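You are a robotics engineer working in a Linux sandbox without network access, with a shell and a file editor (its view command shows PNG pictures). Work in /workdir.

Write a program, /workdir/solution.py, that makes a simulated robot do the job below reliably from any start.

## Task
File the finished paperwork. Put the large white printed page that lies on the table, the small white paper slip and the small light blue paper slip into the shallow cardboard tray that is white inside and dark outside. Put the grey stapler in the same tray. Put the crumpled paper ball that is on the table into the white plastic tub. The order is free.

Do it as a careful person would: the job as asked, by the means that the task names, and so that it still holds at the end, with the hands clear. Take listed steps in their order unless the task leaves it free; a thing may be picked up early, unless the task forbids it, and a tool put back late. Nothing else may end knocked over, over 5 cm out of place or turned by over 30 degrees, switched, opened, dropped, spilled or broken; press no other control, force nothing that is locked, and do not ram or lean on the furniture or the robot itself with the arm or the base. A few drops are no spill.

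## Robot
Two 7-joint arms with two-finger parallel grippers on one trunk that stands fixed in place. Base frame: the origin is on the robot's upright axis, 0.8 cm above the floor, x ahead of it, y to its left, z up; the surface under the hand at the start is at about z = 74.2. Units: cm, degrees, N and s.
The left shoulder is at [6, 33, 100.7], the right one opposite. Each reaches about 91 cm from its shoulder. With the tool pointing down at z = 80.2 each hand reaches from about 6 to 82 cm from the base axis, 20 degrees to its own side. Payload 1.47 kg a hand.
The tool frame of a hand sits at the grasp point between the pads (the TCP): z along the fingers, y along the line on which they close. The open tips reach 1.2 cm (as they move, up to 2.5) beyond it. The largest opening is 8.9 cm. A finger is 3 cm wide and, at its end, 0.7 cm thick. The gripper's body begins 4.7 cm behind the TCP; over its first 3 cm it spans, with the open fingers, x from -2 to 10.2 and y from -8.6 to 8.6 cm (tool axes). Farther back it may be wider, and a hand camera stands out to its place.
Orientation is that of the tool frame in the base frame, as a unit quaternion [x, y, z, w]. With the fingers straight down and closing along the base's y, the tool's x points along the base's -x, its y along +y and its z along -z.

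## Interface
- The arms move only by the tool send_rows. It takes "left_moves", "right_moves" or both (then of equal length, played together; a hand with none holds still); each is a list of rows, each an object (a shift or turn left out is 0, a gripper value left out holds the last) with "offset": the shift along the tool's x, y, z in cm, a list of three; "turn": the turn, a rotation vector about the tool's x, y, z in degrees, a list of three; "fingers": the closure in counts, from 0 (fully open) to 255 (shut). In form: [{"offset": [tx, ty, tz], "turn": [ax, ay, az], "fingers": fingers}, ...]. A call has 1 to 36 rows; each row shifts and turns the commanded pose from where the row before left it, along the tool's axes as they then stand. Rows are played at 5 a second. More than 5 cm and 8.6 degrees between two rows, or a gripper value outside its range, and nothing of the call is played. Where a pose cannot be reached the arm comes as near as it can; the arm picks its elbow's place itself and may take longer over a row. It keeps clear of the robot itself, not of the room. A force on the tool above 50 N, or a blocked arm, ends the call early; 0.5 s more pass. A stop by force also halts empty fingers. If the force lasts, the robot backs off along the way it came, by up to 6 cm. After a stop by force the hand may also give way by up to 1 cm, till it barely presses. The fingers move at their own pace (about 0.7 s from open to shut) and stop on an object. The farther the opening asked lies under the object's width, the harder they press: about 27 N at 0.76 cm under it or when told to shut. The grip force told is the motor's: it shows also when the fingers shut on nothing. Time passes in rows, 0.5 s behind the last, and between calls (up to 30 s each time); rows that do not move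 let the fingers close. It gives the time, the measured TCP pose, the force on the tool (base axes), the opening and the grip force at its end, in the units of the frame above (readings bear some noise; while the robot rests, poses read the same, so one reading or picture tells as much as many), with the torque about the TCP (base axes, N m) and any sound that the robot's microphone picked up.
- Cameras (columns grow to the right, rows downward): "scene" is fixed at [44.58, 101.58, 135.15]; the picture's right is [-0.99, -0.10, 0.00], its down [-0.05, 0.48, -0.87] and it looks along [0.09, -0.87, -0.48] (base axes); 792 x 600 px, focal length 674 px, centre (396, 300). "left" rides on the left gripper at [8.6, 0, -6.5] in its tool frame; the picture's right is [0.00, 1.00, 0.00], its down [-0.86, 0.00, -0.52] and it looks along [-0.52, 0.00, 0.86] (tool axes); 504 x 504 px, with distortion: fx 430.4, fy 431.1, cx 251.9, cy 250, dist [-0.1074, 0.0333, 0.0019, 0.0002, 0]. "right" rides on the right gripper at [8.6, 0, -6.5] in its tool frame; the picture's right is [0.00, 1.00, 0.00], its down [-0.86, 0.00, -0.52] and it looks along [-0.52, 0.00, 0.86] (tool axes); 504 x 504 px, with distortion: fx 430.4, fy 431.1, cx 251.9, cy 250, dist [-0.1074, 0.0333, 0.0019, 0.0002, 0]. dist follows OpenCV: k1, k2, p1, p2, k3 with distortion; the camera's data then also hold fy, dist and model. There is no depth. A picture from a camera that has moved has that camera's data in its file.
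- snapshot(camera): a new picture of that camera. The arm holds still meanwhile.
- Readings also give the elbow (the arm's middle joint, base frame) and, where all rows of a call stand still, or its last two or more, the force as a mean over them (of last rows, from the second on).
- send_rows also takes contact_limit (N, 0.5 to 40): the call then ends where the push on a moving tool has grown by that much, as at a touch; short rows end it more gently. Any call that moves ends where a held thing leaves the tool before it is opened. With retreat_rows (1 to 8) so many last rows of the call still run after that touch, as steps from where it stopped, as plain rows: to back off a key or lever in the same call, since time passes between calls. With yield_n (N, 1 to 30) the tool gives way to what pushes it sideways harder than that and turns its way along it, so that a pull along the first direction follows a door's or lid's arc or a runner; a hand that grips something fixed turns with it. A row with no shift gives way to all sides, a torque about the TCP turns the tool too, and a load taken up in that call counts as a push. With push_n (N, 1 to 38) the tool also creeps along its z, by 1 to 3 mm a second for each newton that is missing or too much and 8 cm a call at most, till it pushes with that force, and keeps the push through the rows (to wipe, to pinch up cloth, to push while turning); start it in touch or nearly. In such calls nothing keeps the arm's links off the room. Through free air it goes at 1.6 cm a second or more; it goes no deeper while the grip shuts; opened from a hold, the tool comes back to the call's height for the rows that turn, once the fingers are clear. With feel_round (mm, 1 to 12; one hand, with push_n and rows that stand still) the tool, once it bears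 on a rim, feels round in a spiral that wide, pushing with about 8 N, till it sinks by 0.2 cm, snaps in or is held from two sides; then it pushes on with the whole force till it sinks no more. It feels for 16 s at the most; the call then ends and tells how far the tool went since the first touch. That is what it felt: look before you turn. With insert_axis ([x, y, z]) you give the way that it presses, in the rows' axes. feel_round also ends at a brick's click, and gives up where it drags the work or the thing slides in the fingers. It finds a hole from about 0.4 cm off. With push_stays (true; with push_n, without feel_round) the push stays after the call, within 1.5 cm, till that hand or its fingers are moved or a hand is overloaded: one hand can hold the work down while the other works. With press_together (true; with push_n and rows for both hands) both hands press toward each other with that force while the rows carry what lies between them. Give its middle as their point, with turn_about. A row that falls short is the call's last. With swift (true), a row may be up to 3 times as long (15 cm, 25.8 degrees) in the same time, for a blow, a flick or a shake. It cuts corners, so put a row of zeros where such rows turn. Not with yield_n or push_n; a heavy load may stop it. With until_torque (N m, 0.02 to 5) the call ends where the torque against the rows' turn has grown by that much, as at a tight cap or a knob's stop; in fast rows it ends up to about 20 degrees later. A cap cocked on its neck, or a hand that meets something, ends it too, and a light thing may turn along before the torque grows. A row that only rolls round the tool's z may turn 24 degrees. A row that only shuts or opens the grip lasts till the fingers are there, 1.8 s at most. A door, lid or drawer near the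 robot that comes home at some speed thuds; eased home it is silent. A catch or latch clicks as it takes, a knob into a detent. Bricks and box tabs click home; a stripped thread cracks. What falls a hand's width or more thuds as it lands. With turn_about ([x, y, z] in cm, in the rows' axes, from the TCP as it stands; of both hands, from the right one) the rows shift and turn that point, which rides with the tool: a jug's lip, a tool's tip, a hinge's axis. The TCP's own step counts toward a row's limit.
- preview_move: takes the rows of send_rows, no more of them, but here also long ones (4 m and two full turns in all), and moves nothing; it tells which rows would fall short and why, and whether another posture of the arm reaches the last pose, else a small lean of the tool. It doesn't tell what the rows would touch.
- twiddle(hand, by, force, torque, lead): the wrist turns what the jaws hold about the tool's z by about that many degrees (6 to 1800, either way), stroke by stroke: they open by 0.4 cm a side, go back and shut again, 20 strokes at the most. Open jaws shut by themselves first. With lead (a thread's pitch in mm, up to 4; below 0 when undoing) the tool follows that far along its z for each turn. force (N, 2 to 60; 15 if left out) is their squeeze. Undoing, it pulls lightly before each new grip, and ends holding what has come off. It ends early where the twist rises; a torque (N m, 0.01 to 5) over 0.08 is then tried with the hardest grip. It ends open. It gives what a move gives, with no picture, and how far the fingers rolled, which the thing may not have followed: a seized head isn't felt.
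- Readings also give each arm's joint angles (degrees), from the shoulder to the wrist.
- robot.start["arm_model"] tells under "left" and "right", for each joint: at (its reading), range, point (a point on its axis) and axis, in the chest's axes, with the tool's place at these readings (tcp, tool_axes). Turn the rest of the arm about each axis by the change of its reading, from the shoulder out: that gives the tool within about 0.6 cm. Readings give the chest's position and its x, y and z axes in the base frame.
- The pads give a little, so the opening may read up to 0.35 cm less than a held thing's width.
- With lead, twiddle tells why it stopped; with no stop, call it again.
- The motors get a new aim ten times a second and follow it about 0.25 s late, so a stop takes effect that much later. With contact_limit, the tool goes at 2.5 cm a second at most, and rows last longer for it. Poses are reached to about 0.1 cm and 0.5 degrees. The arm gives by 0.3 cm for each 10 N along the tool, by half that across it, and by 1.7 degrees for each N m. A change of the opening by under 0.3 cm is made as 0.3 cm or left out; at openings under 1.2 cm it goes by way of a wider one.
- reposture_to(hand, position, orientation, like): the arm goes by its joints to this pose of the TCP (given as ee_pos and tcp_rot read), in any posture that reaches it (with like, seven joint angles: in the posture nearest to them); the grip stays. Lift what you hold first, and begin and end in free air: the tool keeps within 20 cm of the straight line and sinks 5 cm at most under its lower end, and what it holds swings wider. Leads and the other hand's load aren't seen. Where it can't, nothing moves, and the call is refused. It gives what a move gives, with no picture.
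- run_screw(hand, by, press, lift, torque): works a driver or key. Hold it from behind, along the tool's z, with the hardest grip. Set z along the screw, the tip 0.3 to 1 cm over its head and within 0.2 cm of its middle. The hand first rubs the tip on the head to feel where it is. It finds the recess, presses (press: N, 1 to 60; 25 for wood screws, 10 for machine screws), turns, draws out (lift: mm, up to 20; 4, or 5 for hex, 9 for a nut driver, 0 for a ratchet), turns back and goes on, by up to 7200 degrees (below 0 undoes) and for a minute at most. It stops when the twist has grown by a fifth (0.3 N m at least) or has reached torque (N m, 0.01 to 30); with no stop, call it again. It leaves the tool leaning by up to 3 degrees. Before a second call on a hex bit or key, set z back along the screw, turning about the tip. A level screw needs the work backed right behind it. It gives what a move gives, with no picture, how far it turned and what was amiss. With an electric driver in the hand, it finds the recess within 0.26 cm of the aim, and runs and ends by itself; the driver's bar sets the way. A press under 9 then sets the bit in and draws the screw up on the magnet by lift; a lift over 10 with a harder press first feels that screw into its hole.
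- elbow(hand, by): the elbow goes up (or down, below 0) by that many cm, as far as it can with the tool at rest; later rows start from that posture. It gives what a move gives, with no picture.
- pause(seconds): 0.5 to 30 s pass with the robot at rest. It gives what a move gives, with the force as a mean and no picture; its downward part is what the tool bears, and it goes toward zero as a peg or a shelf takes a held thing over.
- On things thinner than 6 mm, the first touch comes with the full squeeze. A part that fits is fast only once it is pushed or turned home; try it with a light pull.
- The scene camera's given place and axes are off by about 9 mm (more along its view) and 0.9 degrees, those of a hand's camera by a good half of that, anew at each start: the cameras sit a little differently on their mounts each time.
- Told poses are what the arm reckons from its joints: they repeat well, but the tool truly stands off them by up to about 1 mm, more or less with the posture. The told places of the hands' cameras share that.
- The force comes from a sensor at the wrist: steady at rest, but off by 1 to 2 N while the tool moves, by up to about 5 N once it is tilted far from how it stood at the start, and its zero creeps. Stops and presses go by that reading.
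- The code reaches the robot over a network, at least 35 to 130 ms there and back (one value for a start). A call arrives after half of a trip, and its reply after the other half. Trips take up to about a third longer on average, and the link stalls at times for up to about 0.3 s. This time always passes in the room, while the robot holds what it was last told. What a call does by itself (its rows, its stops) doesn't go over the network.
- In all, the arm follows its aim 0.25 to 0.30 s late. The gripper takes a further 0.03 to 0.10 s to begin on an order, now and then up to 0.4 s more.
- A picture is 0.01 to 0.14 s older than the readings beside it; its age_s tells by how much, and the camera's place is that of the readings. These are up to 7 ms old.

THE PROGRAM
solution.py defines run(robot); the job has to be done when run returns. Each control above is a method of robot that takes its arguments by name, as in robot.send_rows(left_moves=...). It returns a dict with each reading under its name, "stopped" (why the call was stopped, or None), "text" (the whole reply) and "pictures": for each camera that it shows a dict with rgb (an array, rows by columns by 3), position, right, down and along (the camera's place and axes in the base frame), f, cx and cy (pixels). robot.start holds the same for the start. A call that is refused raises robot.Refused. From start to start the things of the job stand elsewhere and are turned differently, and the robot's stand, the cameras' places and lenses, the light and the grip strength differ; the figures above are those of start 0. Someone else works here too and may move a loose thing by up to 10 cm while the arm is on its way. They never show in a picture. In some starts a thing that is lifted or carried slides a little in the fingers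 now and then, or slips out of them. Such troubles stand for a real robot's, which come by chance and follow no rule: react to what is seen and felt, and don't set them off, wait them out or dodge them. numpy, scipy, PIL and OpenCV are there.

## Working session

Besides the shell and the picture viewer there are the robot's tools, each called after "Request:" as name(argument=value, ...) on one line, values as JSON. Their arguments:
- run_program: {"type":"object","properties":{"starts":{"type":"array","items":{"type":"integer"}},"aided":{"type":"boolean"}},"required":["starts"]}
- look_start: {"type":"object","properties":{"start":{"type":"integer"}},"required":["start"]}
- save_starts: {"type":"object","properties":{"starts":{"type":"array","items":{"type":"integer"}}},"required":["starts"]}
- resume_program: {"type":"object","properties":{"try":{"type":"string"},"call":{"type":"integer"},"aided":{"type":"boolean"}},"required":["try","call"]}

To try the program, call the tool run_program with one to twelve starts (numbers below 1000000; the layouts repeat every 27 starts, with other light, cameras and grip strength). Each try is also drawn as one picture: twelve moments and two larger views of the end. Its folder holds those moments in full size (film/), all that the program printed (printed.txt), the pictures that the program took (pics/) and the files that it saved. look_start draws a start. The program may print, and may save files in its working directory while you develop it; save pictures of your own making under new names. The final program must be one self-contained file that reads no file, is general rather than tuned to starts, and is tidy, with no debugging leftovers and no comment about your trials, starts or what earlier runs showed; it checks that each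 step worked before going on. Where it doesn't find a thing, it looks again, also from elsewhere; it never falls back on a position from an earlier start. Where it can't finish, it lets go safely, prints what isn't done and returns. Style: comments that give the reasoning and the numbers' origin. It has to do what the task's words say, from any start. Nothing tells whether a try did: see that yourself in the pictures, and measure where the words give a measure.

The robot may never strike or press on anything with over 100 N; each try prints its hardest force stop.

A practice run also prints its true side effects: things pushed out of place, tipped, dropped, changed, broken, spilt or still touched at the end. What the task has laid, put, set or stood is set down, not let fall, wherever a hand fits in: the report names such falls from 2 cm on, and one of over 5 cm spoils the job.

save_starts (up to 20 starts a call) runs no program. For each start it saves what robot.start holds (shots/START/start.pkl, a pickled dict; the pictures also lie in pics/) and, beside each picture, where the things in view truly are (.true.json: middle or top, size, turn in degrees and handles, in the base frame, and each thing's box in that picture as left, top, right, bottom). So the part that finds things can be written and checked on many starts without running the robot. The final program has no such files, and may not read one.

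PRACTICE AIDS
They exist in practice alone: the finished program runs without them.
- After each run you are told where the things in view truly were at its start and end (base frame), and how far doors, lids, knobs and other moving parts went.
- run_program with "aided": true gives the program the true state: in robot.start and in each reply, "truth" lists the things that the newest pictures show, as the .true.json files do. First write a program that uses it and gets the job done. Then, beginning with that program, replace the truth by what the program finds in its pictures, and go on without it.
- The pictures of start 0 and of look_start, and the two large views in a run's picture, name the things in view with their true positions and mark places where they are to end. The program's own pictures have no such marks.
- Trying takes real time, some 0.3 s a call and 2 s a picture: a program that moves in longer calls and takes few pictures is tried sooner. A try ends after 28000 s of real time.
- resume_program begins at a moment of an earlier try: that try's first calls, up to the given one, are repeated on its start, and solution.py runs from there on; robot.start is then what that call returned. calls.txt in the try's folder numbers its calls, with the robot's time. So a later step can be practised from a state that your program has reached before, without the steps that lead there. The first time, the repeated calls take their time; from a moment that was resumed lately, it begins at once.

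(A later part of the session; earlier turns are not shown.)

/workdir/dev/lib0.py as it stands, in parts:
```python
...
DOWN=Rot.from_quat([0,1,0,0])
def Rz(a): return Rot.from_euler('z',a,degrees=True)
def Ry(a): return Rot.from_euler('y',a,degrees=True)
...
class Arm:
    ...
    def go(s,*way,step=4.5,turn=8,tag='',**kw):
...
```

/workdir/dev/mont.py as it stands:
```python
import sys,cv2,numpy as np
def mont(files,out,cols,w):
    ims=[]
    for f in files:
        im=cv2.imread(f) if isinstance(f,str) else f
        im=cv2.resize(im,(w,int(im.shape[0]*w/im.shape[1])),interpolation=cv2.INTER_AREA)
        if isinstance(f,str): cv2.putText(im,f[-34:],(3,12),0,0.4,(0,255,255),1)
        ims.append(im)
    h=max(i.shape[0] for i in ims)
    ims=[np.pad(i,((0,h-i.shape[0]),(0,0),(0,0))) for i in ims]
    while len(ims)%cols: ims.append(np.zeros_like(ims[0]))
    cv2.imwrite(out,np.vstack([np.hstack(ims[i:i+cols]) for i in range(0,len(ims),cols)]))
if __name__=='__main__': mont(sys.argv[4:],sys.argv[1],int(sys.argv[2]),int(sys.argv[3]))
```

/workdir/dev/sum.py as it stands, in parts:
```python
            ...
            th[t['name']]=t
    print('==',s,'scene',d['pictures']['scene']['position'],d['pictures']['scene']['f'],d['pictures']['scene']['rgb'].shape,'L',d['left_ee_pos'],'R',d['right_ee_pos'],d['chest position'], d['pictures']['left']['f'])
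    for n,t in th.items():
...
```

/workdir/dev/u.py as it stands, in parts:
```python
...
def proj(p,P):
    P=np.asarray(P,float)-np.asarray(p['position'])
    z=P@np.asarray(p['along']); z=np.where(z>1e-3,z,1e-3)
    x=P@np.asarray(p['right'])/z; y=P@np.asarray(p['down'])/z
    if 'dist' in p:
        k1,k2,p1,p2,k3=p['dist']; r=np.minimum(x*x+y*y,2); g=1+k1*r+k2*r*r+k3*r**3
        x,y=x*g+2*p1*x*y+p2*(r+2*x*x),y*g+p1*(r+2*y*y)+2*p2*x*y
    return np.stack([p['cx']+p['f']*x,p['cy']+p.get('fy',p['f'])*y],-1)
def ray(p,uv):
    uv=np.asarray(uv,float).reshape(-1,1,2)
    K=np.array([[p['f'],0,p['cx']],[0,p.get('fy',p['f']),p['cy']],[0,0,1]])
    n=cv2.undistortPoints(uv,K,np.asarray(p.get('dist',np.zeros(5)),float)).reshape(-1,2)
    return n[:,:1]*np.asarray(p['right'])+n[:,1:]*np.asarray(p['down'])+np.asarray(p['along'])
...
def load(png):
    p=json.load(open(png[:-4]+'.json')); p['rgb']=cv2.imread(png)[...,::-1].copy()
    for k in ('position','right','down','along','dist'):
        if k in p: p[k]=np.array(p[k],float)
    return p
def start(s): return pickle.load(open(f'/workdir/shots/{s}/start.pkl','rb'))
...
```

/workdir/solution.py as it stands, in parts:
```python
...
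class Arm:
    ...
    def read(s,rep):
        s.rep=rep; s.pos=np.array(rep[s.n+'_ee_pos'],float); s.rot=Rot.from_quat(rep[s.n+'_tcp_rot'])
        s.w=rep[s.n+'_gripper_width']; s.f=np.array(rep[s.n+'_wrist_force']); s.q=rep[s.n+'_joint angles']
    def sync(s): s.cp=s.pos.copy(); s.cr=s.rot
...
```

View /workdir/dev/o.jpg

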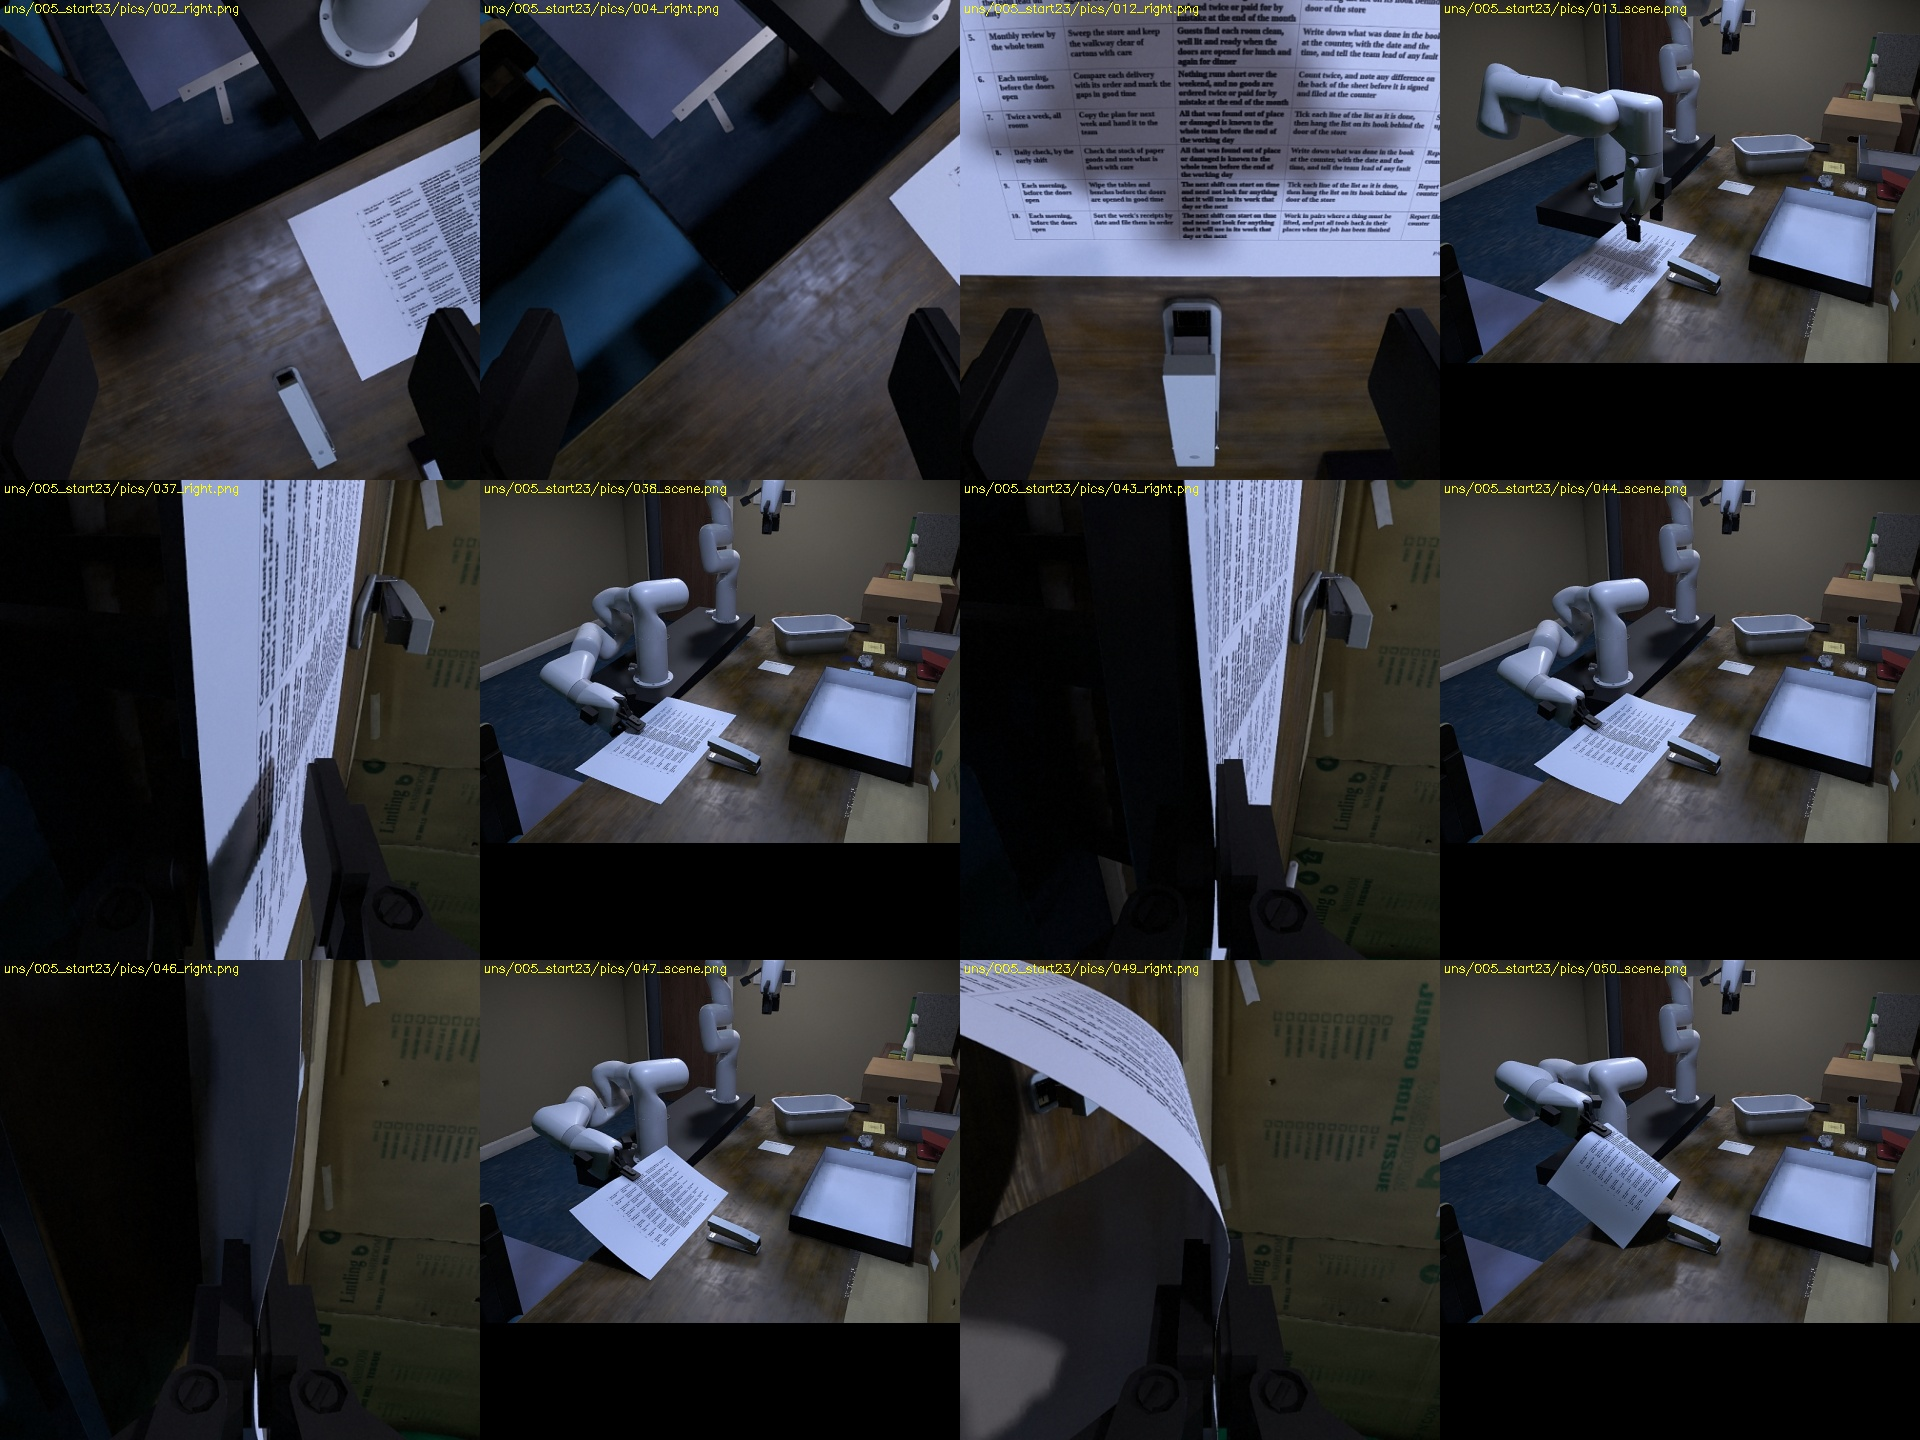

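```bash
cd /workdir; cat > dev/e4.py <<'E'
def look(cam,at,roll):
    a=np.array(at,float)-cam; a/=np.linalg.norm(a)
    d=Rz(roll).apply([1,0,0]); d=d-a*(d@a); d/=np.linalg.norm(d); r=np.cross(d,a)
    C=np.array([[0,1,0],[-.856,0,-.517],[-.517,0,.856]]).T
    Rm=Rot.from_matrix(np.array([r,d,a]).T@C.T)
    return np.array(cam)-Rm.apply([8.6,0,-6.5]),Rm
def run(robot):
    L,R=Arm(robot,'left'),Arm(robot,'right')
    for cam,at,roll in (([35,-55,125],[5,-70,70],-30),([20,-65,130],[0,-70,70],-60),([5,-65,130],[0,-70,70],-90),([-10,-65,130],[-10,-70,70],-110),([0,-50,115],[-5,-80,75],-90)):
        R.go(look(cam,at,roll)); robot.snapshot(camera='right')
E
cat dev/lib0.py dev/e4.py > solution.py
```

```text
(no output)
```

Request:
run_program(starts=[14], aided=true)

```text
start 14: the program ran to its end; ended at 11 s after 10 calls; force stops 0; side effects: none; picture: runs/006_start14/film.png
truly, at the start (base frame, cm): first printed page middle [37.2, -13.3, 74.3], its own corners [[47.6, 4.7, 74.3], [26.0, 4.2, 74.3], [26.8, -31.3, 74.6], [48.4, -30.8, 74.4]], 100% lying open; cardboard tray top [69.8, -9.1, 74.6], turned -178.0 degrees; loose job slip middle [40.3, 12.8, 74.3], its own corners [[35.0, 9.1, 74.3], [45.5, 9.1, 74.3], [45.5, 16.5, 74.3], [35.0, 16.5, 74.3]], 100% lying open; loose order slip middle [66.0, 19.7, 74.3], its own corners [[62.1, 24.8, 74.3], [62.6, 14.3, 74.3], [70.0, 14.7, 74.3], [69.4, 25.2, 74.3]], 100% lying open; stapler middle [48.9, -38.9, 75.1], turned -88.0 degrees; paper ball middle [50.8, 15.1, 76.3], turned 111.0 degrees; white tub middle [34.2, 38.0, 79.3], turned 160.0 degrees; stapler arm middle [48.8, -38.9, 78.2], turned to -0.0 degrees (shut 0.0, open 5.0); staple magazine middle [47.2, -39.0,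 76.7], slid to 0.0 (shut 0.0, open 6.0); staple carrier middle [48.9, -38.9, 77.1], turned to -0.0 degrees (shut 0.0, open 10.0)
truly, at the end (base frame, cm): first printed page middle [37.2, -13.3, 74.3], its own corners [[47.6, 4.7, 74.3], [26.0, 4.2, 74.3], [26.8, -31.3, 74.6], [48.4, -30.8, 74.4]], 100% lying open; cardboard tray top [69.8, -9.1, 74.6], turned -178.0 degrees; loose job slip middle [40.3, 12.8, 74.3], its own corners [[35.0, 9.1, 74.3], [45.5, 9.1, 74.3], [45.5, 16.5, 74.3], [35.0, 16.5, 74.3]], 100% lying open; loose order slip middle [66.0, 19.7, 74.3], its own corners [[62.1, 24.8, 74.3], [62.6, 14.3, 74.3], [70.0, 14.7, 74.3], [69.4, 25.2, 74.3]], 100% lying open; stapler middle [48.9, -38.9, 75.1], turned -88.0 degrees; paper ball middle [50.8, 15.1, 76.3], turned 111.0 degrees; white tub middle [34.2, 38.0, 79.3], turned 160.0 degrees
truly, parts that move: stapler arm turns from 0 (shut) to 5 (open) degrees: -0 at the start, -0 to -0 on the way, -0 at the end; staple magazine slides from 0 (shut) to 60 (open) mm: 0 at the start, 0 to 0 on the way, 0 at the end; staple carrier turns from 0 (shut) to 10 (open) degrees: -0 at the start, -0 to -0 on the way, -0 at the end
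right  t 3.1 aim [ 33.4  -59.7  115.43] got [ 33.34 -59.64 115.42] ang 0.5 w 8.89 f [ 0.  -0.1  0.2] q [-42.7, 24.6, 20.1, 62.4, -31.5, 143.8, -175.6] None [] 2.9
right  t 4.9 aim [ 18.74 -69.3  120.19] got [ 18.87 -69.34 120.27] ang 0.2 w 8.89 f [0.7 0.6 0.1] q [-80.0, 25.4, 37.5, 49.6, -32.9, 147.1, -175.7] None [] 1.6
right  t 6.5 aim [  4.2  -69.82 120.39] got [  4.24 -69.74 120.49] ang 0.3 w 8.89 f [ 0.2  0.7 -0.3] q [-117.2, 11.5, 34.8, 63.4, -9.8, 133.4, -175.4] None [] 1.5
right  t 8.0 aim [-11.37 -69.58 120.34] got [-11.48 -69.53 120.27] ang 0.4 w 8.89 f [ 1.1  0.5 -0.3] q [-136.4, 25.4, 38.3, 45.5, -12.5, 139.8, -175.2] None [] 1.3
right  t 11.1 aim [ -0.7  -59.19 109.4 ] got [ -0.79 -59.17 109.37] ang 0.4 w 8.89 f [-0.2  0.6 -0.1] q [-163.7, 90.6, 153.8, 125.8, -52.9, 141.9, -115.4] None [] 2.6
```

```bash
cd /workdir/dev; python3 -c "
from u import *
from mont import mont
fs=sorted(glob.glob('../runs/*_start14/pics/*.png'))[3:]+['../shots/3/pics/000_scene.png']
print(fs)
ims=[(255*(cv2.imread(f)/255.)**0.5).astype(np.uint8) for f in fs]
ims[-1]=ims[-1][96:,:504]
mont(ims,'o.jpg',3,504)
"
```

```text
['../runs/006_start14/pics/002_right.png', '../runs/006_start14/pics/004_right.png', '../runs/006_start14/pics/007_right.png', '../runs/006_start14/pics/009_right.png', '../runs/006_start14/pics/011_right.png', '../shots/3/pics/000_scene.png']
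```

View /workdir/dev/o.jpg

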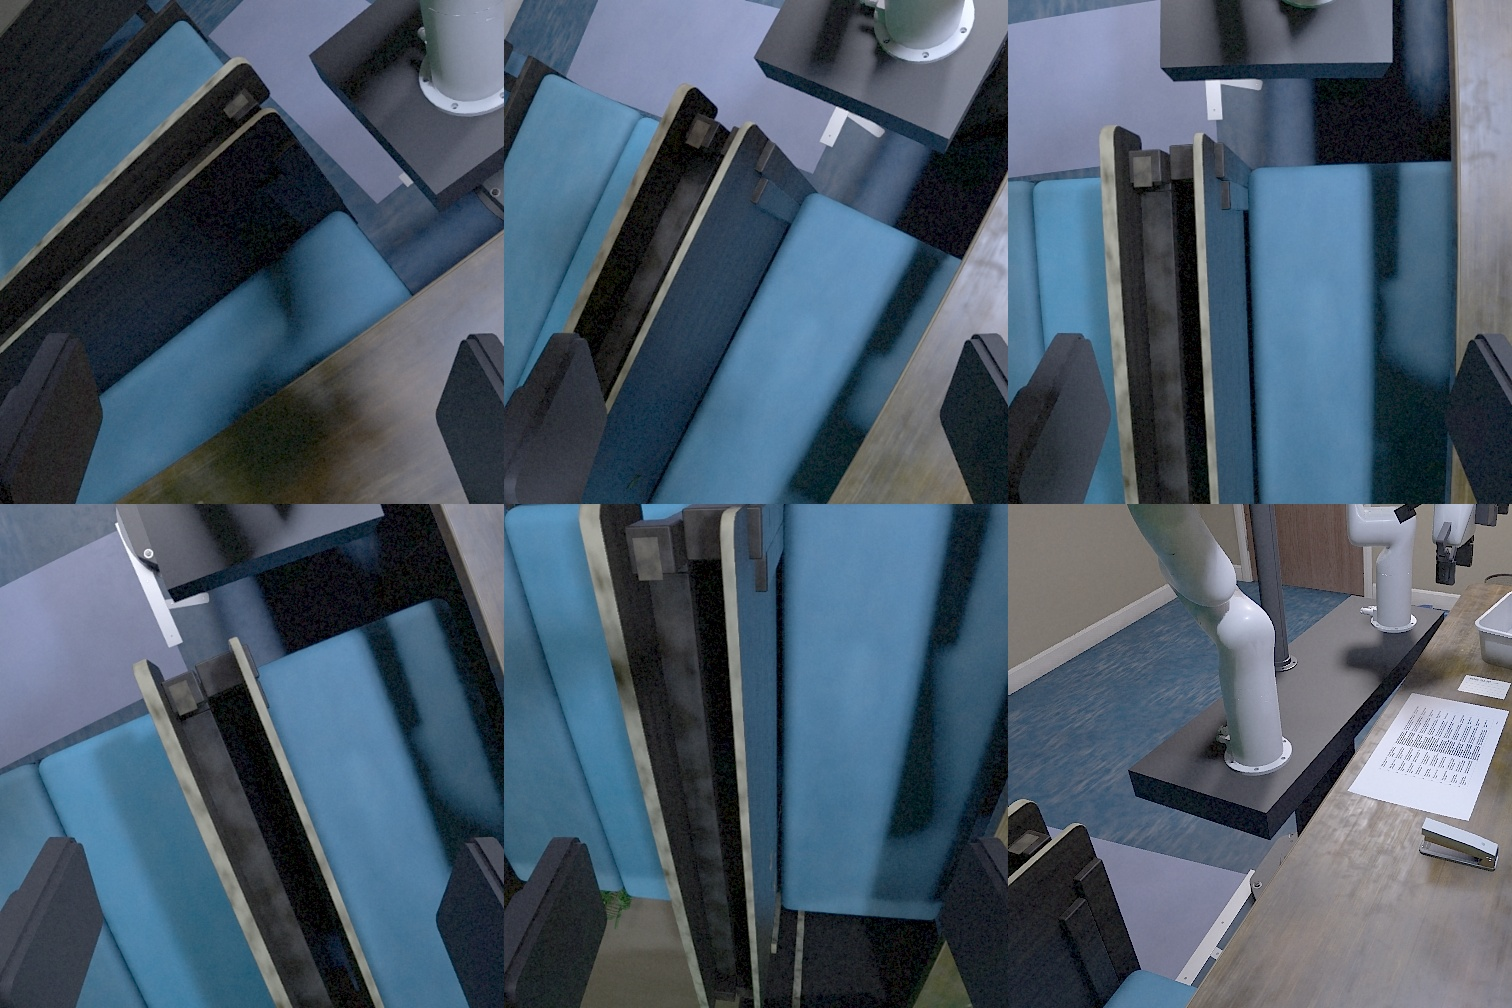

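```bash
cd /workdir/dev; cat >> u.py <<'E'
def tri(obs):
    A=np.zeros((3,3));b=np.zeros(3)
    for p,uv in obs:
        d=ray(p,uv)[0];d/=np.linalg.norm(d);M=np.eye(3)-np.outer(d,d);A+=M;b+=M@p['position']
    X=np.linalg.solve(A,b); return X.round(1),[np.linalg.norm(proj(p,X)-uv).round(1) for p,uv in obs]
E
python3 -c "
from u import *
P=[load(f) for f in sorted(glob.glob('../runs/006_start14/pics/*.png'))[3:]]
print(tri(list(zip(P,[(268,108),(746-504,124),(1199-1008,135),(233,639-504),(730-504,510-504)]))))
print(tri(list(zip(P,[(235,58),(685-504,87),(1106-1008,128),(140,663-504)]))))
print('plate',tri(list(zip(P,[(437,197),(950-504,140),(1393-1008,63)]))),tri(list(zip(P,[(310,53),(755-504,56),(1161-1008,67),(168,586-504)]))))
"

```

```text
(array([ -7.5, -55.1,  77.4]), [np.float64(2.3), np.float64(3.9), np.float64(2.0), np.float64(0.4), np.float64(12.1)])
(array([-18.8, -54.3,  78.6]), [np.float64(1.1), np.float64(2.0), np.float64(1.0), np.float64(1.9)])
plate (array([ 16.7, -45.9,  74.7]), [np.float64(0.4), np.float64(0.5), np.float64(0.5)]) (array([-12.8, -45.6,  75.2]), [np.float64(1.9), np.float64(0.2), np.float64(2.2), np.float64(0.6)])
```

```bash
cd /workdir/dev; cat > kin.py <<'E'
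from u import *
from lib0 import *
from scipy.optimize import least_squares
M=start(0)['arm_model']; CH=np.array([0,0,100.7])
def fk(n,q):
    m=M[n]; R=np.eye(3); t=np.zeros(3); pts=[]
    for a,p,q0,qi in zip(m['axis'],m['point'],m['at'],q):
        pts.append(R@p+t+CH)
        Ri=cv2.Rodrigues(np.array(a)*np.radians(qi-q0))[0]; t=t+R@(p-Ri@p); R=R@Ri
    return R@m['tcp']+t+CH,R@np.array(m['tool_axes']).T,np.array(pts)
def ik(n,p,r,q0,q3=0):
    def res(q):
        P,R,_=fk(n,q); return np.r_[P-p,20*(R-r.as_matrix()).ravel(),0.01*(q[2]-q3)]
    s=least_squares(res,q0); return s.x,s.cost
if __name__=='__main__':
  np.set_printoptions(suppress=True,precision=0,linewidth=200)
  for x in (10,17,24):
   for y in (-56,-62):
    for th in (50,60):
      for q3 in (-30,0,30):
        q,c=ik('right',[x,y,75],Ry(-th)*Rz(-90)*DOWN,[-90,10,0,150,50,60,-140],q3); _,_,pts=fk('right',q)
        print(x,y,th,q,round(c,3),'elbow',pts[3],'wrist',pts[4])
  for p,th in (([70,-10,98],0),([70,-38,98],0),([62,-10,80],35),([62,-38,80],35),([30,-55,98],0)):
        q,c=ik('right',p,Ry(-th)*Rz(-90)*DOWN,[0,10,0,100,0,60,-90]); print(p,th,q,round(c,3))
E
python3 kin.py
```

```text
10 -56 50 [ -84.   11.  -30.  160.   61.   60. -261.] 0.0 elbow [  4. -43. 129.] wrist [ -4. -55.  97.]
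10 -56 50 [-115.    9.   -0.  160.   58.   55. -258.] 0.0 elbow [  2. -42. 129.] wrist [ -4. -54.  97.]
10 -56 50 [-146.   10.   30.  161.   54.   51. -255.] 0.0 elbow [ -1. -41. 129.] wrist [ -4. -54.  97.]
10 -56 60 [ -90.   21.  -30.  154.   62.   73. -268.] 0.0 elbow [  3. -48. 126.] wrist [ -8. -56.  94.]
10 -56 60 [-122.   18.   -0.  155.   55.   64. -263.] 0.0 elbow [ -1. -45. 127.] wrist [ -8. -55.  94.]
10 -56 60 [-154.   21.   30.  156.   47.   56. -257.] 0.0 elbow [ -6. -42. 127.] wrist [ -8. -54.  94.]
10 -62 50 [ -80.   17.  -30.  150.   65.   64. -257.] 0.0 elbow [  6. -46. 127.] wrist [ -4. -60.  97.]
10 -62 50 [-111.   15.    0.  151.   59.   56. -254.] 0.0 elbow [  2. -45. 128.] wrist [ -4. -60.  96.]
10 -62 50 [-142.   17.   30.  151.   53.   50. -249.] 0.0 elbow [ -2. -43. 127.] wrist [ -4. -59.  96.]
10 -62 60 [ -86.   26.  -30.  145.   66.   77. -263.] 0.0 elbow [  5. -50. 125.] wrist [ -8. -61.  94.]
10 -62 60 [-116.   23.    0.  146.   58.   66. -258.] 0.0 elbow [ -1. -47. 126.] wrist [ -8. -60.  94.]
10 -62 60 [-148.   26.   30.  147.   49.   56. -252.] 0.0 elbow [ -7. -44. 125.] wrist [ -8. -60.  94.]
17 -56 50 [ -68.    8.  -30.  164.   77.   56. -260.] 0.0 elbow [  7. -42. 129.] wrist [  3. -55.  97.]
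17 -56 50 [ -98.    7.   -0.  164.   75.   52. -259.] 0.0 elbow [  5. -42. 129.] wrist [  3. -54.  97.]
17 -56 50 [-129.    8.   30.  164.   72.   48. -257.] 0.0 elbow [  3. -41. 129.] wrist [  3. -54.  97.]
17 -56 60 [ -75.   18.  -30.  159.   76.   70. -268.] 0.0 elbow [  7. -47. 127.] wrist [ -1. -56.  94.]
17 -56 60 [-106.   16.    0.  160.   71.   61. -265.] 0.0 elbow [  2. -45. 127.] wrist [ -1. -55.  94.]
17 -56 60 [-138.   18.   30.  161.   66.   53. -262.] 0.0 elbow [ -2. -44. 127.] wrist [ -1. -55.  94.]
17 -62 50 [ -66.   15.  -30.  153.   77.   60. -255.] 0.0 elbow [  8. -45. 128.] wrist [  3. -60.  97.]
17 -62 50 [ -97.   13.    0.  154.   73.   53. -254.] 0.0 elbow [  5. -45. 128.] wrist [  3. -60.  96.]
17 -62 50 [-127.   15.   30.  154.   68.   46. -251.] 0.0 elbow [  1. -44. 128.] wrist [  3. -60.  96.]
17 -62 60 [ -73.   24.  -30.  150.   77.   73. -262.] 0.0 elbow [  8. -49. 126.] wrist [ -1. -61.  94.]
17 -62 60 [-103.   20.    0.  150.   72.   63. -260.] 0.0 elbow [  2. -48. 126.] wrist [ -1. -61.  94.]
17 -62 60 [-135.   23.   30.  151.   64.   52. -256.] 0.0 elbow [ -3. -46. 126.] wrist [ -1. -60.  94.]
24 -56 50 [ -49.    8.  -30.  164.   94.   53. -258.] 0.0 elbow [ 10. -41. 129.] wrist [ 10. -54.  97.]
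24 -56 50 [ -80.    7.    0.  164.   93.   49. -258.] 0.0 elbow [  8. -42. 129.] wrist [ 10. -54.  97.]
24 -56 50 [-110.    8.   30.  164.   91.   45. -258.] 0.0 elbow [  6. -42. 129.] wrist [ 10. -54.  97.]
24 -56 60 [ -57.   17.  -30.  162.   92.   68. -266.] 0.0 elbow [ 11. -45. 127.] wrist [  6. -55.  94.]
24 -56 60 [ -89.   15.   -0.  162.   89.   60. -266.] 0.0 elbow [  6. -46. 128.] wrist [  6. -55.  94.]
24 -56 60 [-120.   17.   30.  162.   86.   52. -266.] 0.0 elbow [  2. -46. 127.] wrist [  6. -55.  94.]
24 -62 50 [ -52.   15.  -30.  154.   90.   56. -253.] 0.0 elbow [ 11. -44. 128.] wrist [ 10. -60.  96.]
24 -62 50 [ -82.   13.   -0.  154.   87.   49. -253.] 0.0 elbow [  8. -45. 128.] wrist [ 10. -60.  96.]
24 -62 50 [-112.   15.   30.  154.   84.   42. -252.] 0.0 elbow [  4. -45. 128.] wrist [ 10. -60.  96.]
24 -62 60 [ -58.   23.  -30.  152.   90.   71. -260.] 0.0 elbow [ 12. -48. 126.] wrist [  6. -61.  94.]
24 -62 60 [ -89.   20.    0.  152.   86.   60. -260.] 0.0 elbow [  6. -48. 127.] wrist [  6. -61.  94.]
24 -62 60 [-120.   23.   30.  152.   81.   50. -259.] 0.0 elbow [  1. -48. 126.] wrist [  6. -61.  94.]
[70, -10, 98] 0 [ 20.  51.  -0.  39.  -0.  90. -70.] 0.0
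[70, -38, 98] 0 [ -4.  36.   0.  64.  -0.  80. -94.] 0.0
[62, -10, 80] 35 [ 61.  36. -34. 123.  19.  -3. -72.] 0.059
[62, -38, 80] 35 [-11.  25.   0. 134. -26. -15. -74.] 0.0
[30, -55, 98] 0 [ -43.  -29.    0.  142.   -0.   67. -133.] 0.0
```

```bash
cd /workdir; cat > dev/p1_arm.py <<'E'
import cv2
import numpy as np
from scipy import ndimage
from scipy.optimize import least_squares
from scipy.spatial.transform import Rotation as Rot

UP = np.array([0.0, 0.0, 1.0])
OPEN = 8.9


class Trouble(Exception):
    """A step did not work out; the caller looks again and may retry."""


# --------------------------------------------------------------------------- geometry

def unit(degrees):
    return np.array([np.cos(np.radians(degrees)), np.sin(np.radians(degrees))])


def bearing(v):
    return float(np.degrees(np.arctan2(v[1], v[0])))


def wrap(degrees, period=360):
    return (degrees + period / 2) % period - period / 2


def turned(points, degrees):
    """Points (2D or 3D) turned about the upright axis."""
    c, s = unit(degrees)
    out = np.array(points, float)
    out[..., :2] = out[..., :2] @ np.array([[c, s], [-s, c]])
    return out


def at(xy, z):
    return np.array([xy[0], xy[1], z], float)


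def attitude(heading, lean=(0, 0)):
    """Tool orientation: fingers down with the camera toward `heading`, then tipped so that
    the fingers point toward the horizontal vector `lean` by its length in degrees."""
    tip = Rot.from_rotvec([lean[1], -lean[0], 0], degrees=True)
    return tip * Rot.from_euler("xz", [180, heading], degrees=True)


def heading_and_lean(rot):
    """The inverse of attitude()."""
    z = rot.apply(UP)
    lean = unit(bearing(z)) * np.degrees(np.arccos(np.clip(-z[2], -1, 1)))
    tip = Rot.from_rotvec([lean[1], -lean[0], 0], degrees=True)
    return bearing((tip.inv() * rot).apply([1, 0, 0])), lean


def tip_reach(width):
    """How far the fingertips stand beyond the TCP; they swing out as the jaws close."""
    return float(np.interp(width, [0, 3, 4.5, 6, 7.5, OPEN], [2.5, 2.5, 2.35, 2.1, 1.7, 1.2]))


# --------------------------------------------------------------------------- arms

class Arm:
    """One arm, driven by absolute poses. A waypoint is (position, orientation, opening);
    entries that are None or left out keep their last value."""

    def __init__(self, robot, side):
        self.robot, self.side = robot, side
        self.model = robot.start["arm_model"][side]
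        self.chest = np.array(robot.start["chest position"])
        self.shoulder = self.chest + self.model["point"][0]
        self.note(robot.start)

    def note(self, reply):
        self.pos = np.array(reply[self.side + "_ee_pos"], float)
        self.rot = Rot.from_quat(reply[self.side + "_tcp_rot"])
        self.width = reply[self.side + "_gripper_width"]
        self.force = np.array(reply[self.side + "_wrist_force"])
        self.joints = np.array(reply[self.side + "_joint angles"])
        print('  ',self.side,reply['clock'],self.pos,np.round(np.hstack(heading_and_lean(self.rot))),self.width,self.force,self.joints.round(),np.round(reply[self.side+'_elbow']),reply['stopped'] or '',reply.get('sound',''))  #DBG
        return reply["stopped"]

    def rows(self, way, step, turn):
        pos, rot, rows = self.pos, self.rot, []
        for point in way:
            goal, goal_rot, width = (*point, None, None)[:3]
            shift = np.zeros(3) if goal is None else goal - pos
            twist = np.zeros(3) if goal_rot is None else (rot.inv() * goal_rot).as_rotvec(degrees=True)
            n = max(1, int(np.ceil(max(np.linalg.norm(shift) / step, np.linalg.norm(twist) / turn))))
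            for _ in range(n):
                rows.append({"offset": rot.inv().apply(shift / n).tolist(), "turn": (twist / n).tolist()})
                if width is not None:
                    rows[-1]["fingers"] = int(round(255 * (1 - np.clip(width / OPEN, 0, 1))))
                rot = rot * Rot.from_rotvec(twist / n, degrees=True)
            pos = pos + shift
        return rows, pos

    def send(self, *way, step=4.0, turn=8.0, **options):
        """Plays the waypoints. Returns why the call was stopped (or None) and the miss in cm."""
        rows, goal = self.rows(way, step, turn)
        for i in range(0, len(rows), 36):
            stopped = self.note(self.robot.send_rows(**{self.side + "_moves": rows[i:i + 36]}, **options))
            if stopped:
                break
        return stopped, self.pos - goal

    def move(self, *way, **options):
        """Like send(), for moves that have to arrive."""
        stopped, miss = self.send(*way, **options)
        if stopped or np.linalg.norm(miss) > 1.0:
            raise Trouble(stopped or f"the {self.side} hand fell short by {np.linalg.norm(miss):.1f} cm")

    def arc(self, goal, rot, width=None, step=4.0, turn=7.5):
        """Waypoints round the shoulder: a straight line could run into the arm's own column.
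        The camera's heading is counted from 'outward', as the last joint ends at 'inward'."""
        def polar(pos, rot):
            out = (pos - self.shoulder)[:2]
            heading, lean = heading_and_lean(rot)
            a = bearing(out)
            return np.array([a, np.linalg.norm(out), pos[2], wrap(heading - a), *turned(lean, -a)])

        def pose(v):
            pos = at(self.shoulder[:2] + v[1] * unit(v[0]), v[2])
            return pos, attitude(v[0] + v[3], turned(v[4:], v[0])), width

        first, last = polar(self.pos, self.rot), polar(goal, rot)
        fine = [pose(v) for v in np.linspace(first, last, 21)]
        pace = max(max(np.linalg.norm(b[0] - a[0]) / step, np.degrees((a[1].inv() * b[1]).magnitude()) / turn)
                   for a, b in zip(fine, fine[1:]))
        return [pose(v) for v in np.linspace(first, last, int(20.5 * pace) + 2)[1:]]

    def forward(self, joints):
        m, rot, shift = self.model, np.eye(3), np.zeros(3)
        for axis, point, change in zip(m["axis"], m["point"], np.radians(joints - m["at"])):
            step = cv2.Rodrigues(np.array(axis) * change)[0]
            shift = shift + rot @ (point - step @ point)
            rot = rot @ step
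        return self.chest + shift + rot @ m["tcp"], rot @ np.transpose(m["tool_axes"])

    def unfold(self, goal, rot):
        """Goes to a pose in free air with the elbow on top (third joint at zero), where it is
        far from all furniture."""
        def error(joints):
            pos, axes = self.forward(joints)
            return np.r_[pos - goal, 20 * (axes - rot.as_matrix()).ravel(), 0.02 * joints[2]]

        sign = self.model["axis"][0][2]
        out = bearing(goal - self.shoulder)
        guess = [sign * out, 0, 0, 110, 0, 60, -sign * wrap(heading_and_lean(rot)[0] - out)]
        like = least_squares(error, guess).x
        self.note(self.robot.reposture_to(hand=self.side, position=goal.tolist(),
                                          orientation=rot.as_quat().tolist(), like=like.tolist()))

    def lean_for(self, xy):
        """Upright, the hand reaches 71 cm from the shoulder's axis; each degree that the
        fingers lean outward adds about 0.4 cm."""
        out = xy - self.shoulder[:2]
        return unit(bearing(out)) * np.clip(2.4 * (np.linalg.norm(out) - 66), 0, 42)

E
cat > dev/e5.py <<'E'
def tr(rep,name,key='centre'):
    for t in rep.get('truth',[]):
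        if t['name']==name and key in t: return t
def run(robot):
    L,R=Arm(robot,'left'),Arm(robot,'right')
    pg=tr(robot.start,'first printed page'); c=np.array(pg['own_corners']); n=c[0]-c[1]+c[3]-c[2]; n[2]=0; n/=np.linalg.norm(n); s=np.cross(UP,n)
    yaw=bearing(n); O=np.array(pg['centre'])-13.8*n
    T=tr(robot.start,'cardboard tray','top'); TC=np.array(T['top']); ty=wrap(T['yaw'],180); tn=at(unit(ty),0); ts=np.cross(UP,tn)
    def show(name,cams=('scene',)):
        for c in cams:
            rep=robot.snapshot(camera=c); t=tr(rep,name)
        if t: print('      ',name,t['centre'],t['own_corners'],t['top_z'],t['lies_open'])
    def lower(T,yaw,th,w):
        r=attitude(yaw-90,th*unit(yaw)); yu=r.apply([0,-1,0])
        return T-tip_reach(w)*r.apply(UP)+w/2*yu,r,w
    def drag(a,h,bs,w):
        R.send(*R.arc(a+UP*14,attitude(h),w),(a+UP*(tip_reach(w)+0.4),))
        R.send(*[(None,)]*4,push_n=4)
        p=R.pos.copy()
        R.send(*[(p+b-a,attitude(h)) for b,h in bs],step=1.5,turn=5,push_n=4)
        R.send((R.pos+UP*1.5,),(R.pos+UP*10,))
    def scoop(E,ov,th,name,w=3):
        f=lambda a,h,w: lower(E+a*n+h*UP,yaw,th,w)
        R.send(*R.arc(*f(-ov-1,6,w)))
        R.send(f(-ov-1,-0.5,w),f(-.7,-0.5-(ov+.3)/np.tan(np.radians(th)),w),step=1)
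        R.send(f(-.7,0.8,w),step=0.7)
        show(name,('right',))
        R.send(*[f(-.7,0.8,v) for v in (2.5,2,1.5,0,0,0)])
        show(name,('right',))
    L.unfold(np.array([40,40,115.]),attitude(10))
    R.unfold(np.array([45,-25,110.]),attitude(0))
    name='first printed page'; j=np.array(pg['centre']); E=O+s*(-57-O[1]); ov=3.7
    drag(j+6*n,yaw,[(O+(10.8-ov+6)*n,yaw),(E+(10.8-ov+6)*n,yaw)],8.9)
    show(name)
    scoop(E,ov,58,name)
    R.send(lower(E+4*n+10*UP,yaw,30,0),step=1.5,turn=4); show(name)
    R.send(lower(E+12*n+17*UP,yaw,5,0),lower(E+14*n+25*UP,yaw,0,0),step=1.5,turn=4); show(name)
    R.send(*R.arc(*lower(TC+2*tn+25*UP,ty,0,0),step=2.5,turn=5)); show(name)
    R.send(lower(TC+2*tn+18.8*UP,ty,0,0),step=1); show(name)
    for a,h,th in ((-1,17,5),(-4,13,10),(-5.5,8,20),(-6,3,32)):
        R.send(lower(TC+a*tn+h*UP,ty,th,0),step=1,turn=3); show(name)
    R.send(*[lower(TC-6*tn+3*UP,ty,32,w) for w in (1.5,2.5,2.5)]); show(name)
    R.send(lower(TC-10*tn+7*UP,ty,32,2.5),step=.7); show(name)
    R.send(lower(TC-14*tn+14*UP,ty,32,2.5)); show(name)
    for name,dy in (('loose job slip',8),('loose order slip',-2)):
        j=np.array(tr(robot.start,name)['centre']); ov=3.3; c=np.array(tr(robot.start,name)['own_corners']); a=wrap(bearing(c[1]-c[0])-yaw+5,180)-5
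        if a<-45: a+=180
        h=yaw-90+a
        drag(j,h,[(O+n*14+s*((j-O)@s),h),(O+n*14+s*15,yaw-90),(E+14*n,yaw-90),(E+(5.25-ov)*n,yaw-90)] if 0 else [(O+n*24+s*((j-O)@s),h),(O+n*12+s*15,yaw-90),(E+12*n,yaw-90),(E+(5.25-ov)*n,yaw-90)][name=='loose job slip':],2)
        show(name)
        scoop(E,ov,58,name)
        R.send(lower(E+6*n+9*UP,yaw,58,0),step=2)
        R.send(*R.arc(*lower(TC+dy*ts+10*UP,ty,38,0),step=3,turn=6)); show(name)
        R.send(lower(TC+dy*ts+1.8*UP,ty,35,0),step=1); show(name,('right','scene'))
        R.send(*[lower(TC+dy*ts+1.8*UP,ty,35,w) for w in (1.5,2.5,2.5)]); show(name)
        R.send(lower(TC+dy*ts-4*tn+3.5*UP,ty,35,2.5),step=.7); show(name)
        R.send(lower(TC+dy*ts-8*tn+14*UP,ty,35,2.5)); show(name)
E
cat dev/p1_arm.py dev/e5.py > solution.py
```

```text
(no output)
```

Request:
run_program(starts=[22], aided=true)

```text
start 22: the program ran to its end; ended at 146 s after 84 calls; force stops 0; side effects: none; picture: runs/007_start22/film.png
truly, at the start (base frame, cm): first printed page middle [36.0, -21.9, 75.2], its own corners [[47.4, -4.5, 75.2], [25.8, -3.7, 75.2], [24.6, -39.3, 75.6], [46.1, -40.0, 75.4]], 100% lying open; cardboard tray top [68.8, -19.6, 75.5], turned 179.0 degrees; loose job slip middle [40.6, 4.0, 75.3], its own corners [[35.1, 0.6, 75.2], [45.6, 0.0, 75.2], [46.0, 7.4, 75.2], [35.5, 8.0, 75.2]], 100% lying open; loose order slip middle [66.7, 9.4, 75.3], its own corners [[63.0, 14.7, 75.2], [63.0, 4.2, 75.2], [70.4, 4.2, 75.2], [70.4, 14.7, 75.2]], 100% lying open; stapler middle [46.2, -48.1, 76.0], turned -91.0 degrees; paper ball middle [65.1, 22.8, 77.2], turned -161.0 degrees; white tub middle [42.3, 30.3, 80.2], turned 96.0 degrees
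truly, at the end (base frame, cm): first printed page middle [70.1, -19.5, 75.6], its own corners [[81.4, -2.0, 75.4], [59.8, -1.4, 75.4], [58.8, -37.0, 76.0], [80.4, -37.6, 75.9]], 100% lying open; cardboard tray top [68.8, -19.6, 75.5], turned 179.0 degrees; loose job slip middle [73.0, -11.8, 75.6], its own corners [[67.7, -15.4, 75.6], [78.2, -15.5, 75.6], [78.3, -8.1, 75.5], [67.8, -8.0, 75.5]], 100% lying open; loose order slip middle [66.7, 9.4, 75.3], its own corners [[63.0, 14.7, 75.2], [63.0, 4.2, 75.2], [70.4, 4.2, 75.2], [70.4, 14.7, 75.2]], 100% lying open; stapler middle [46.2, -48.1, 76.0], turned -91.0 degrees; paper ball middle [65.1, 22.8, 77.2], turned -161.0 degrees; white tub middle [42.3, 30.3, 80.2], turned 96.0 degrees; cardboard tray middle [69.1, -18.7, 77.7], turned 179.0 degrees; stapler arm middle [46.1, -48.1, 79.2], turned to -0.0 degrees (shut 0.0, open 5.0); staple carrier middle [46.2, -48.1, 78.0], turned to -0.0 degrees (shut 0.0, open 10.0); staple magazine middle [44.5, -48.1, 77.6], slid to -0.0 (shut 0.0, open 6.0); marker pen middle [82.6, 5.1, 76.1], turned -166.0 degrees; rubber stamp middle [57.0, 45.7, 79.1], turned -101.0 degrees; pen pot middle [94.5, 2.3, 80.1], turned 179.0 degrees
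truly, parts that move: stapler arm turns from 0 (shut) to 5 (open) degrees: -0 at the start, -0 to -0 on the way, -0 at the end; staple carrier turns from 0 (shut) to 10 (open) degrees: -0 at the start, -0 to -0 on the way, -0 at the end; staple magazine slides from 0 (shut) to 60 (open) mm: 0 at the start, 0 to 0 on the way, -0 at the end; punch lever turns from 0 (shut) to 17 (open) degrees: -0 at the start, -0 to -0 on the way, -0 at the end; punch pins slides from 0 (shut) to 9 (open) mm: -0 at the start, -0 to -0 on the way, -0 at the end
.   0.  -0.] 1.95 [ 0.5 -0.2 -0.3] [ 19. -65. -72. 145. -61.  80.  77.] [-17. -46. 115.]  
       loose order slip [66.7, 9.4, 75.3] [[63.0, 14.7, 75.2], [63.0, 4.2, 75.2], [70.4, 4.2, 75.2], [70.4, 14.7, 75.2]] 75.3 1.0
   right 123.5 [ 15.46 -56.76  83.83] [-92.  58.  -2.] 2.96 [0.  1.3 1.2] [ -47.  -98. -108.  166.  -57.   65.   21.] [-17. -15.  95.]  
   right 126.5 [ 18.85 -56.86  75.16] [-92.  58.  -2.] 2.99 [-3.5  2.2  6.1] [ -38.  -97. -129.  162.  -76.   54.   19.] [-19. -19.  94.]  
   right 128.2 [ 18.97 -56.94  78.4 ] [-92.  58.  -2.] 2.96 [0.3 1.2 1.1] [ -39.  -97. -123.  164.  -72.   56.   23.] [-19. -18.  94.]  
       loose order slip [66.7, 9.4, 75.3] [[63.0, 14.7, 75.2], [63.0, 4.2, 75.2], [70.4, 4.2, 75.2], [70.4, 14.7, 75.2]] 75.3 1.0
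   right 130.1 [ 18.2  -56.87  77.4 ] [-92.  58.  -2.] 0.0 [0.2 1.2 1.3] [ -40.  -97. -125.  164.  -72.   57.   20.] [-19. -18.  94.]  
       loose order slip [66.7, 9.4, 75.3] [[63.0, 14.7, 75.2], [63.0, 4.2, 75.2], [70.4, 4.2, 75.2], [70.4, 14.7, 75.2]] 75.3 1.0
   right 132.0 [ 24.88 -57.13  85.55] [-92.  58.  -2.] 0.0 [0.1 1.4 0.9] [ -27.  -98. -111.  170.  -73.   49.   41.] [-22. -24.  95.]  
   right 137.8 [ 67.22 -21.67  87.51] [-91.  38.  -1.] 0.0 [0.5 0.7 0.7] [ 123.  -83.  -87.  118. -117.   72.  158.] [ 26. -54. 104.]  
       loose order slip [66.7, 9.4, 75.3] [[63.0, 14.7, 75.2], [63.0, 4.2, 75.2], [70.4, 4.2, 75.2], [70.4, 14.7, 75.2]] 75.3 1.0
   right 140.4 [ 67.31 -21.47  79.38] [-91.  35.  -0.] 0.0 [0.4 1.1 0.6] [ 125.  -87.  -96.  115. -122.   68.  159.] [ 27. -54. 102.]  
       loose order slip [66.7, 9.4, 75.3] [[63.0, 14.7, 75.2], [63.0, 4.2, 75.2], [70.4, 4.2, 75.2], [70.4, 14.7, 75.2]] 75.3 1.0
   right 141.8 [ 68.37 -21.6   80.04] [-91.  35.  -0.] 2.47 [0.2 1.  0.4] [ 126.  -87.  -95.  113. -121.   68.  157.] [ 27. -54. 102.]  
       loose order slip [66.7, 9.4, 75.3] [[63.0, 14.7, 75.2], [63.0, 4.2, 75.2], [70.4, 4.2, 75.2], [70.4, 14.7, 75.2]] 75.3 1.0
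   right 144.1 [ 64.31 -21.57  81.83] [-91.  35.  -1.] 2.47 [0.3 0.9 0.4] [ 121.  -85.  -92.  122. -120.   72.  161.] [ 26. -55. 103.]  
       loose order slip [66.7, 9.4, 75.3] [[63.0, 14.7, 75.2], [63.0, 4.2, 75.2], [70.4, 4.2, 75.2], [70.4, 14.7, 75.2]] 75.3 1.0
   right 145.5 [ 60.35 -21.46  92.16] [-91.  35.  -1.] 2.47 [0.6 1.  0.2] [ 116.  -79.  -78.  128. -107.   79.  160.] [ 23. -56. 107.]  
       loose order slip [66.7, 9.4, 75.3] [[63.0, 14.7, 75.2], [63.0, 4.2, 75.2], [70.4, 4.2, 75.2], [70.4, 14.7, 75.2]] 75.3 1.0
```

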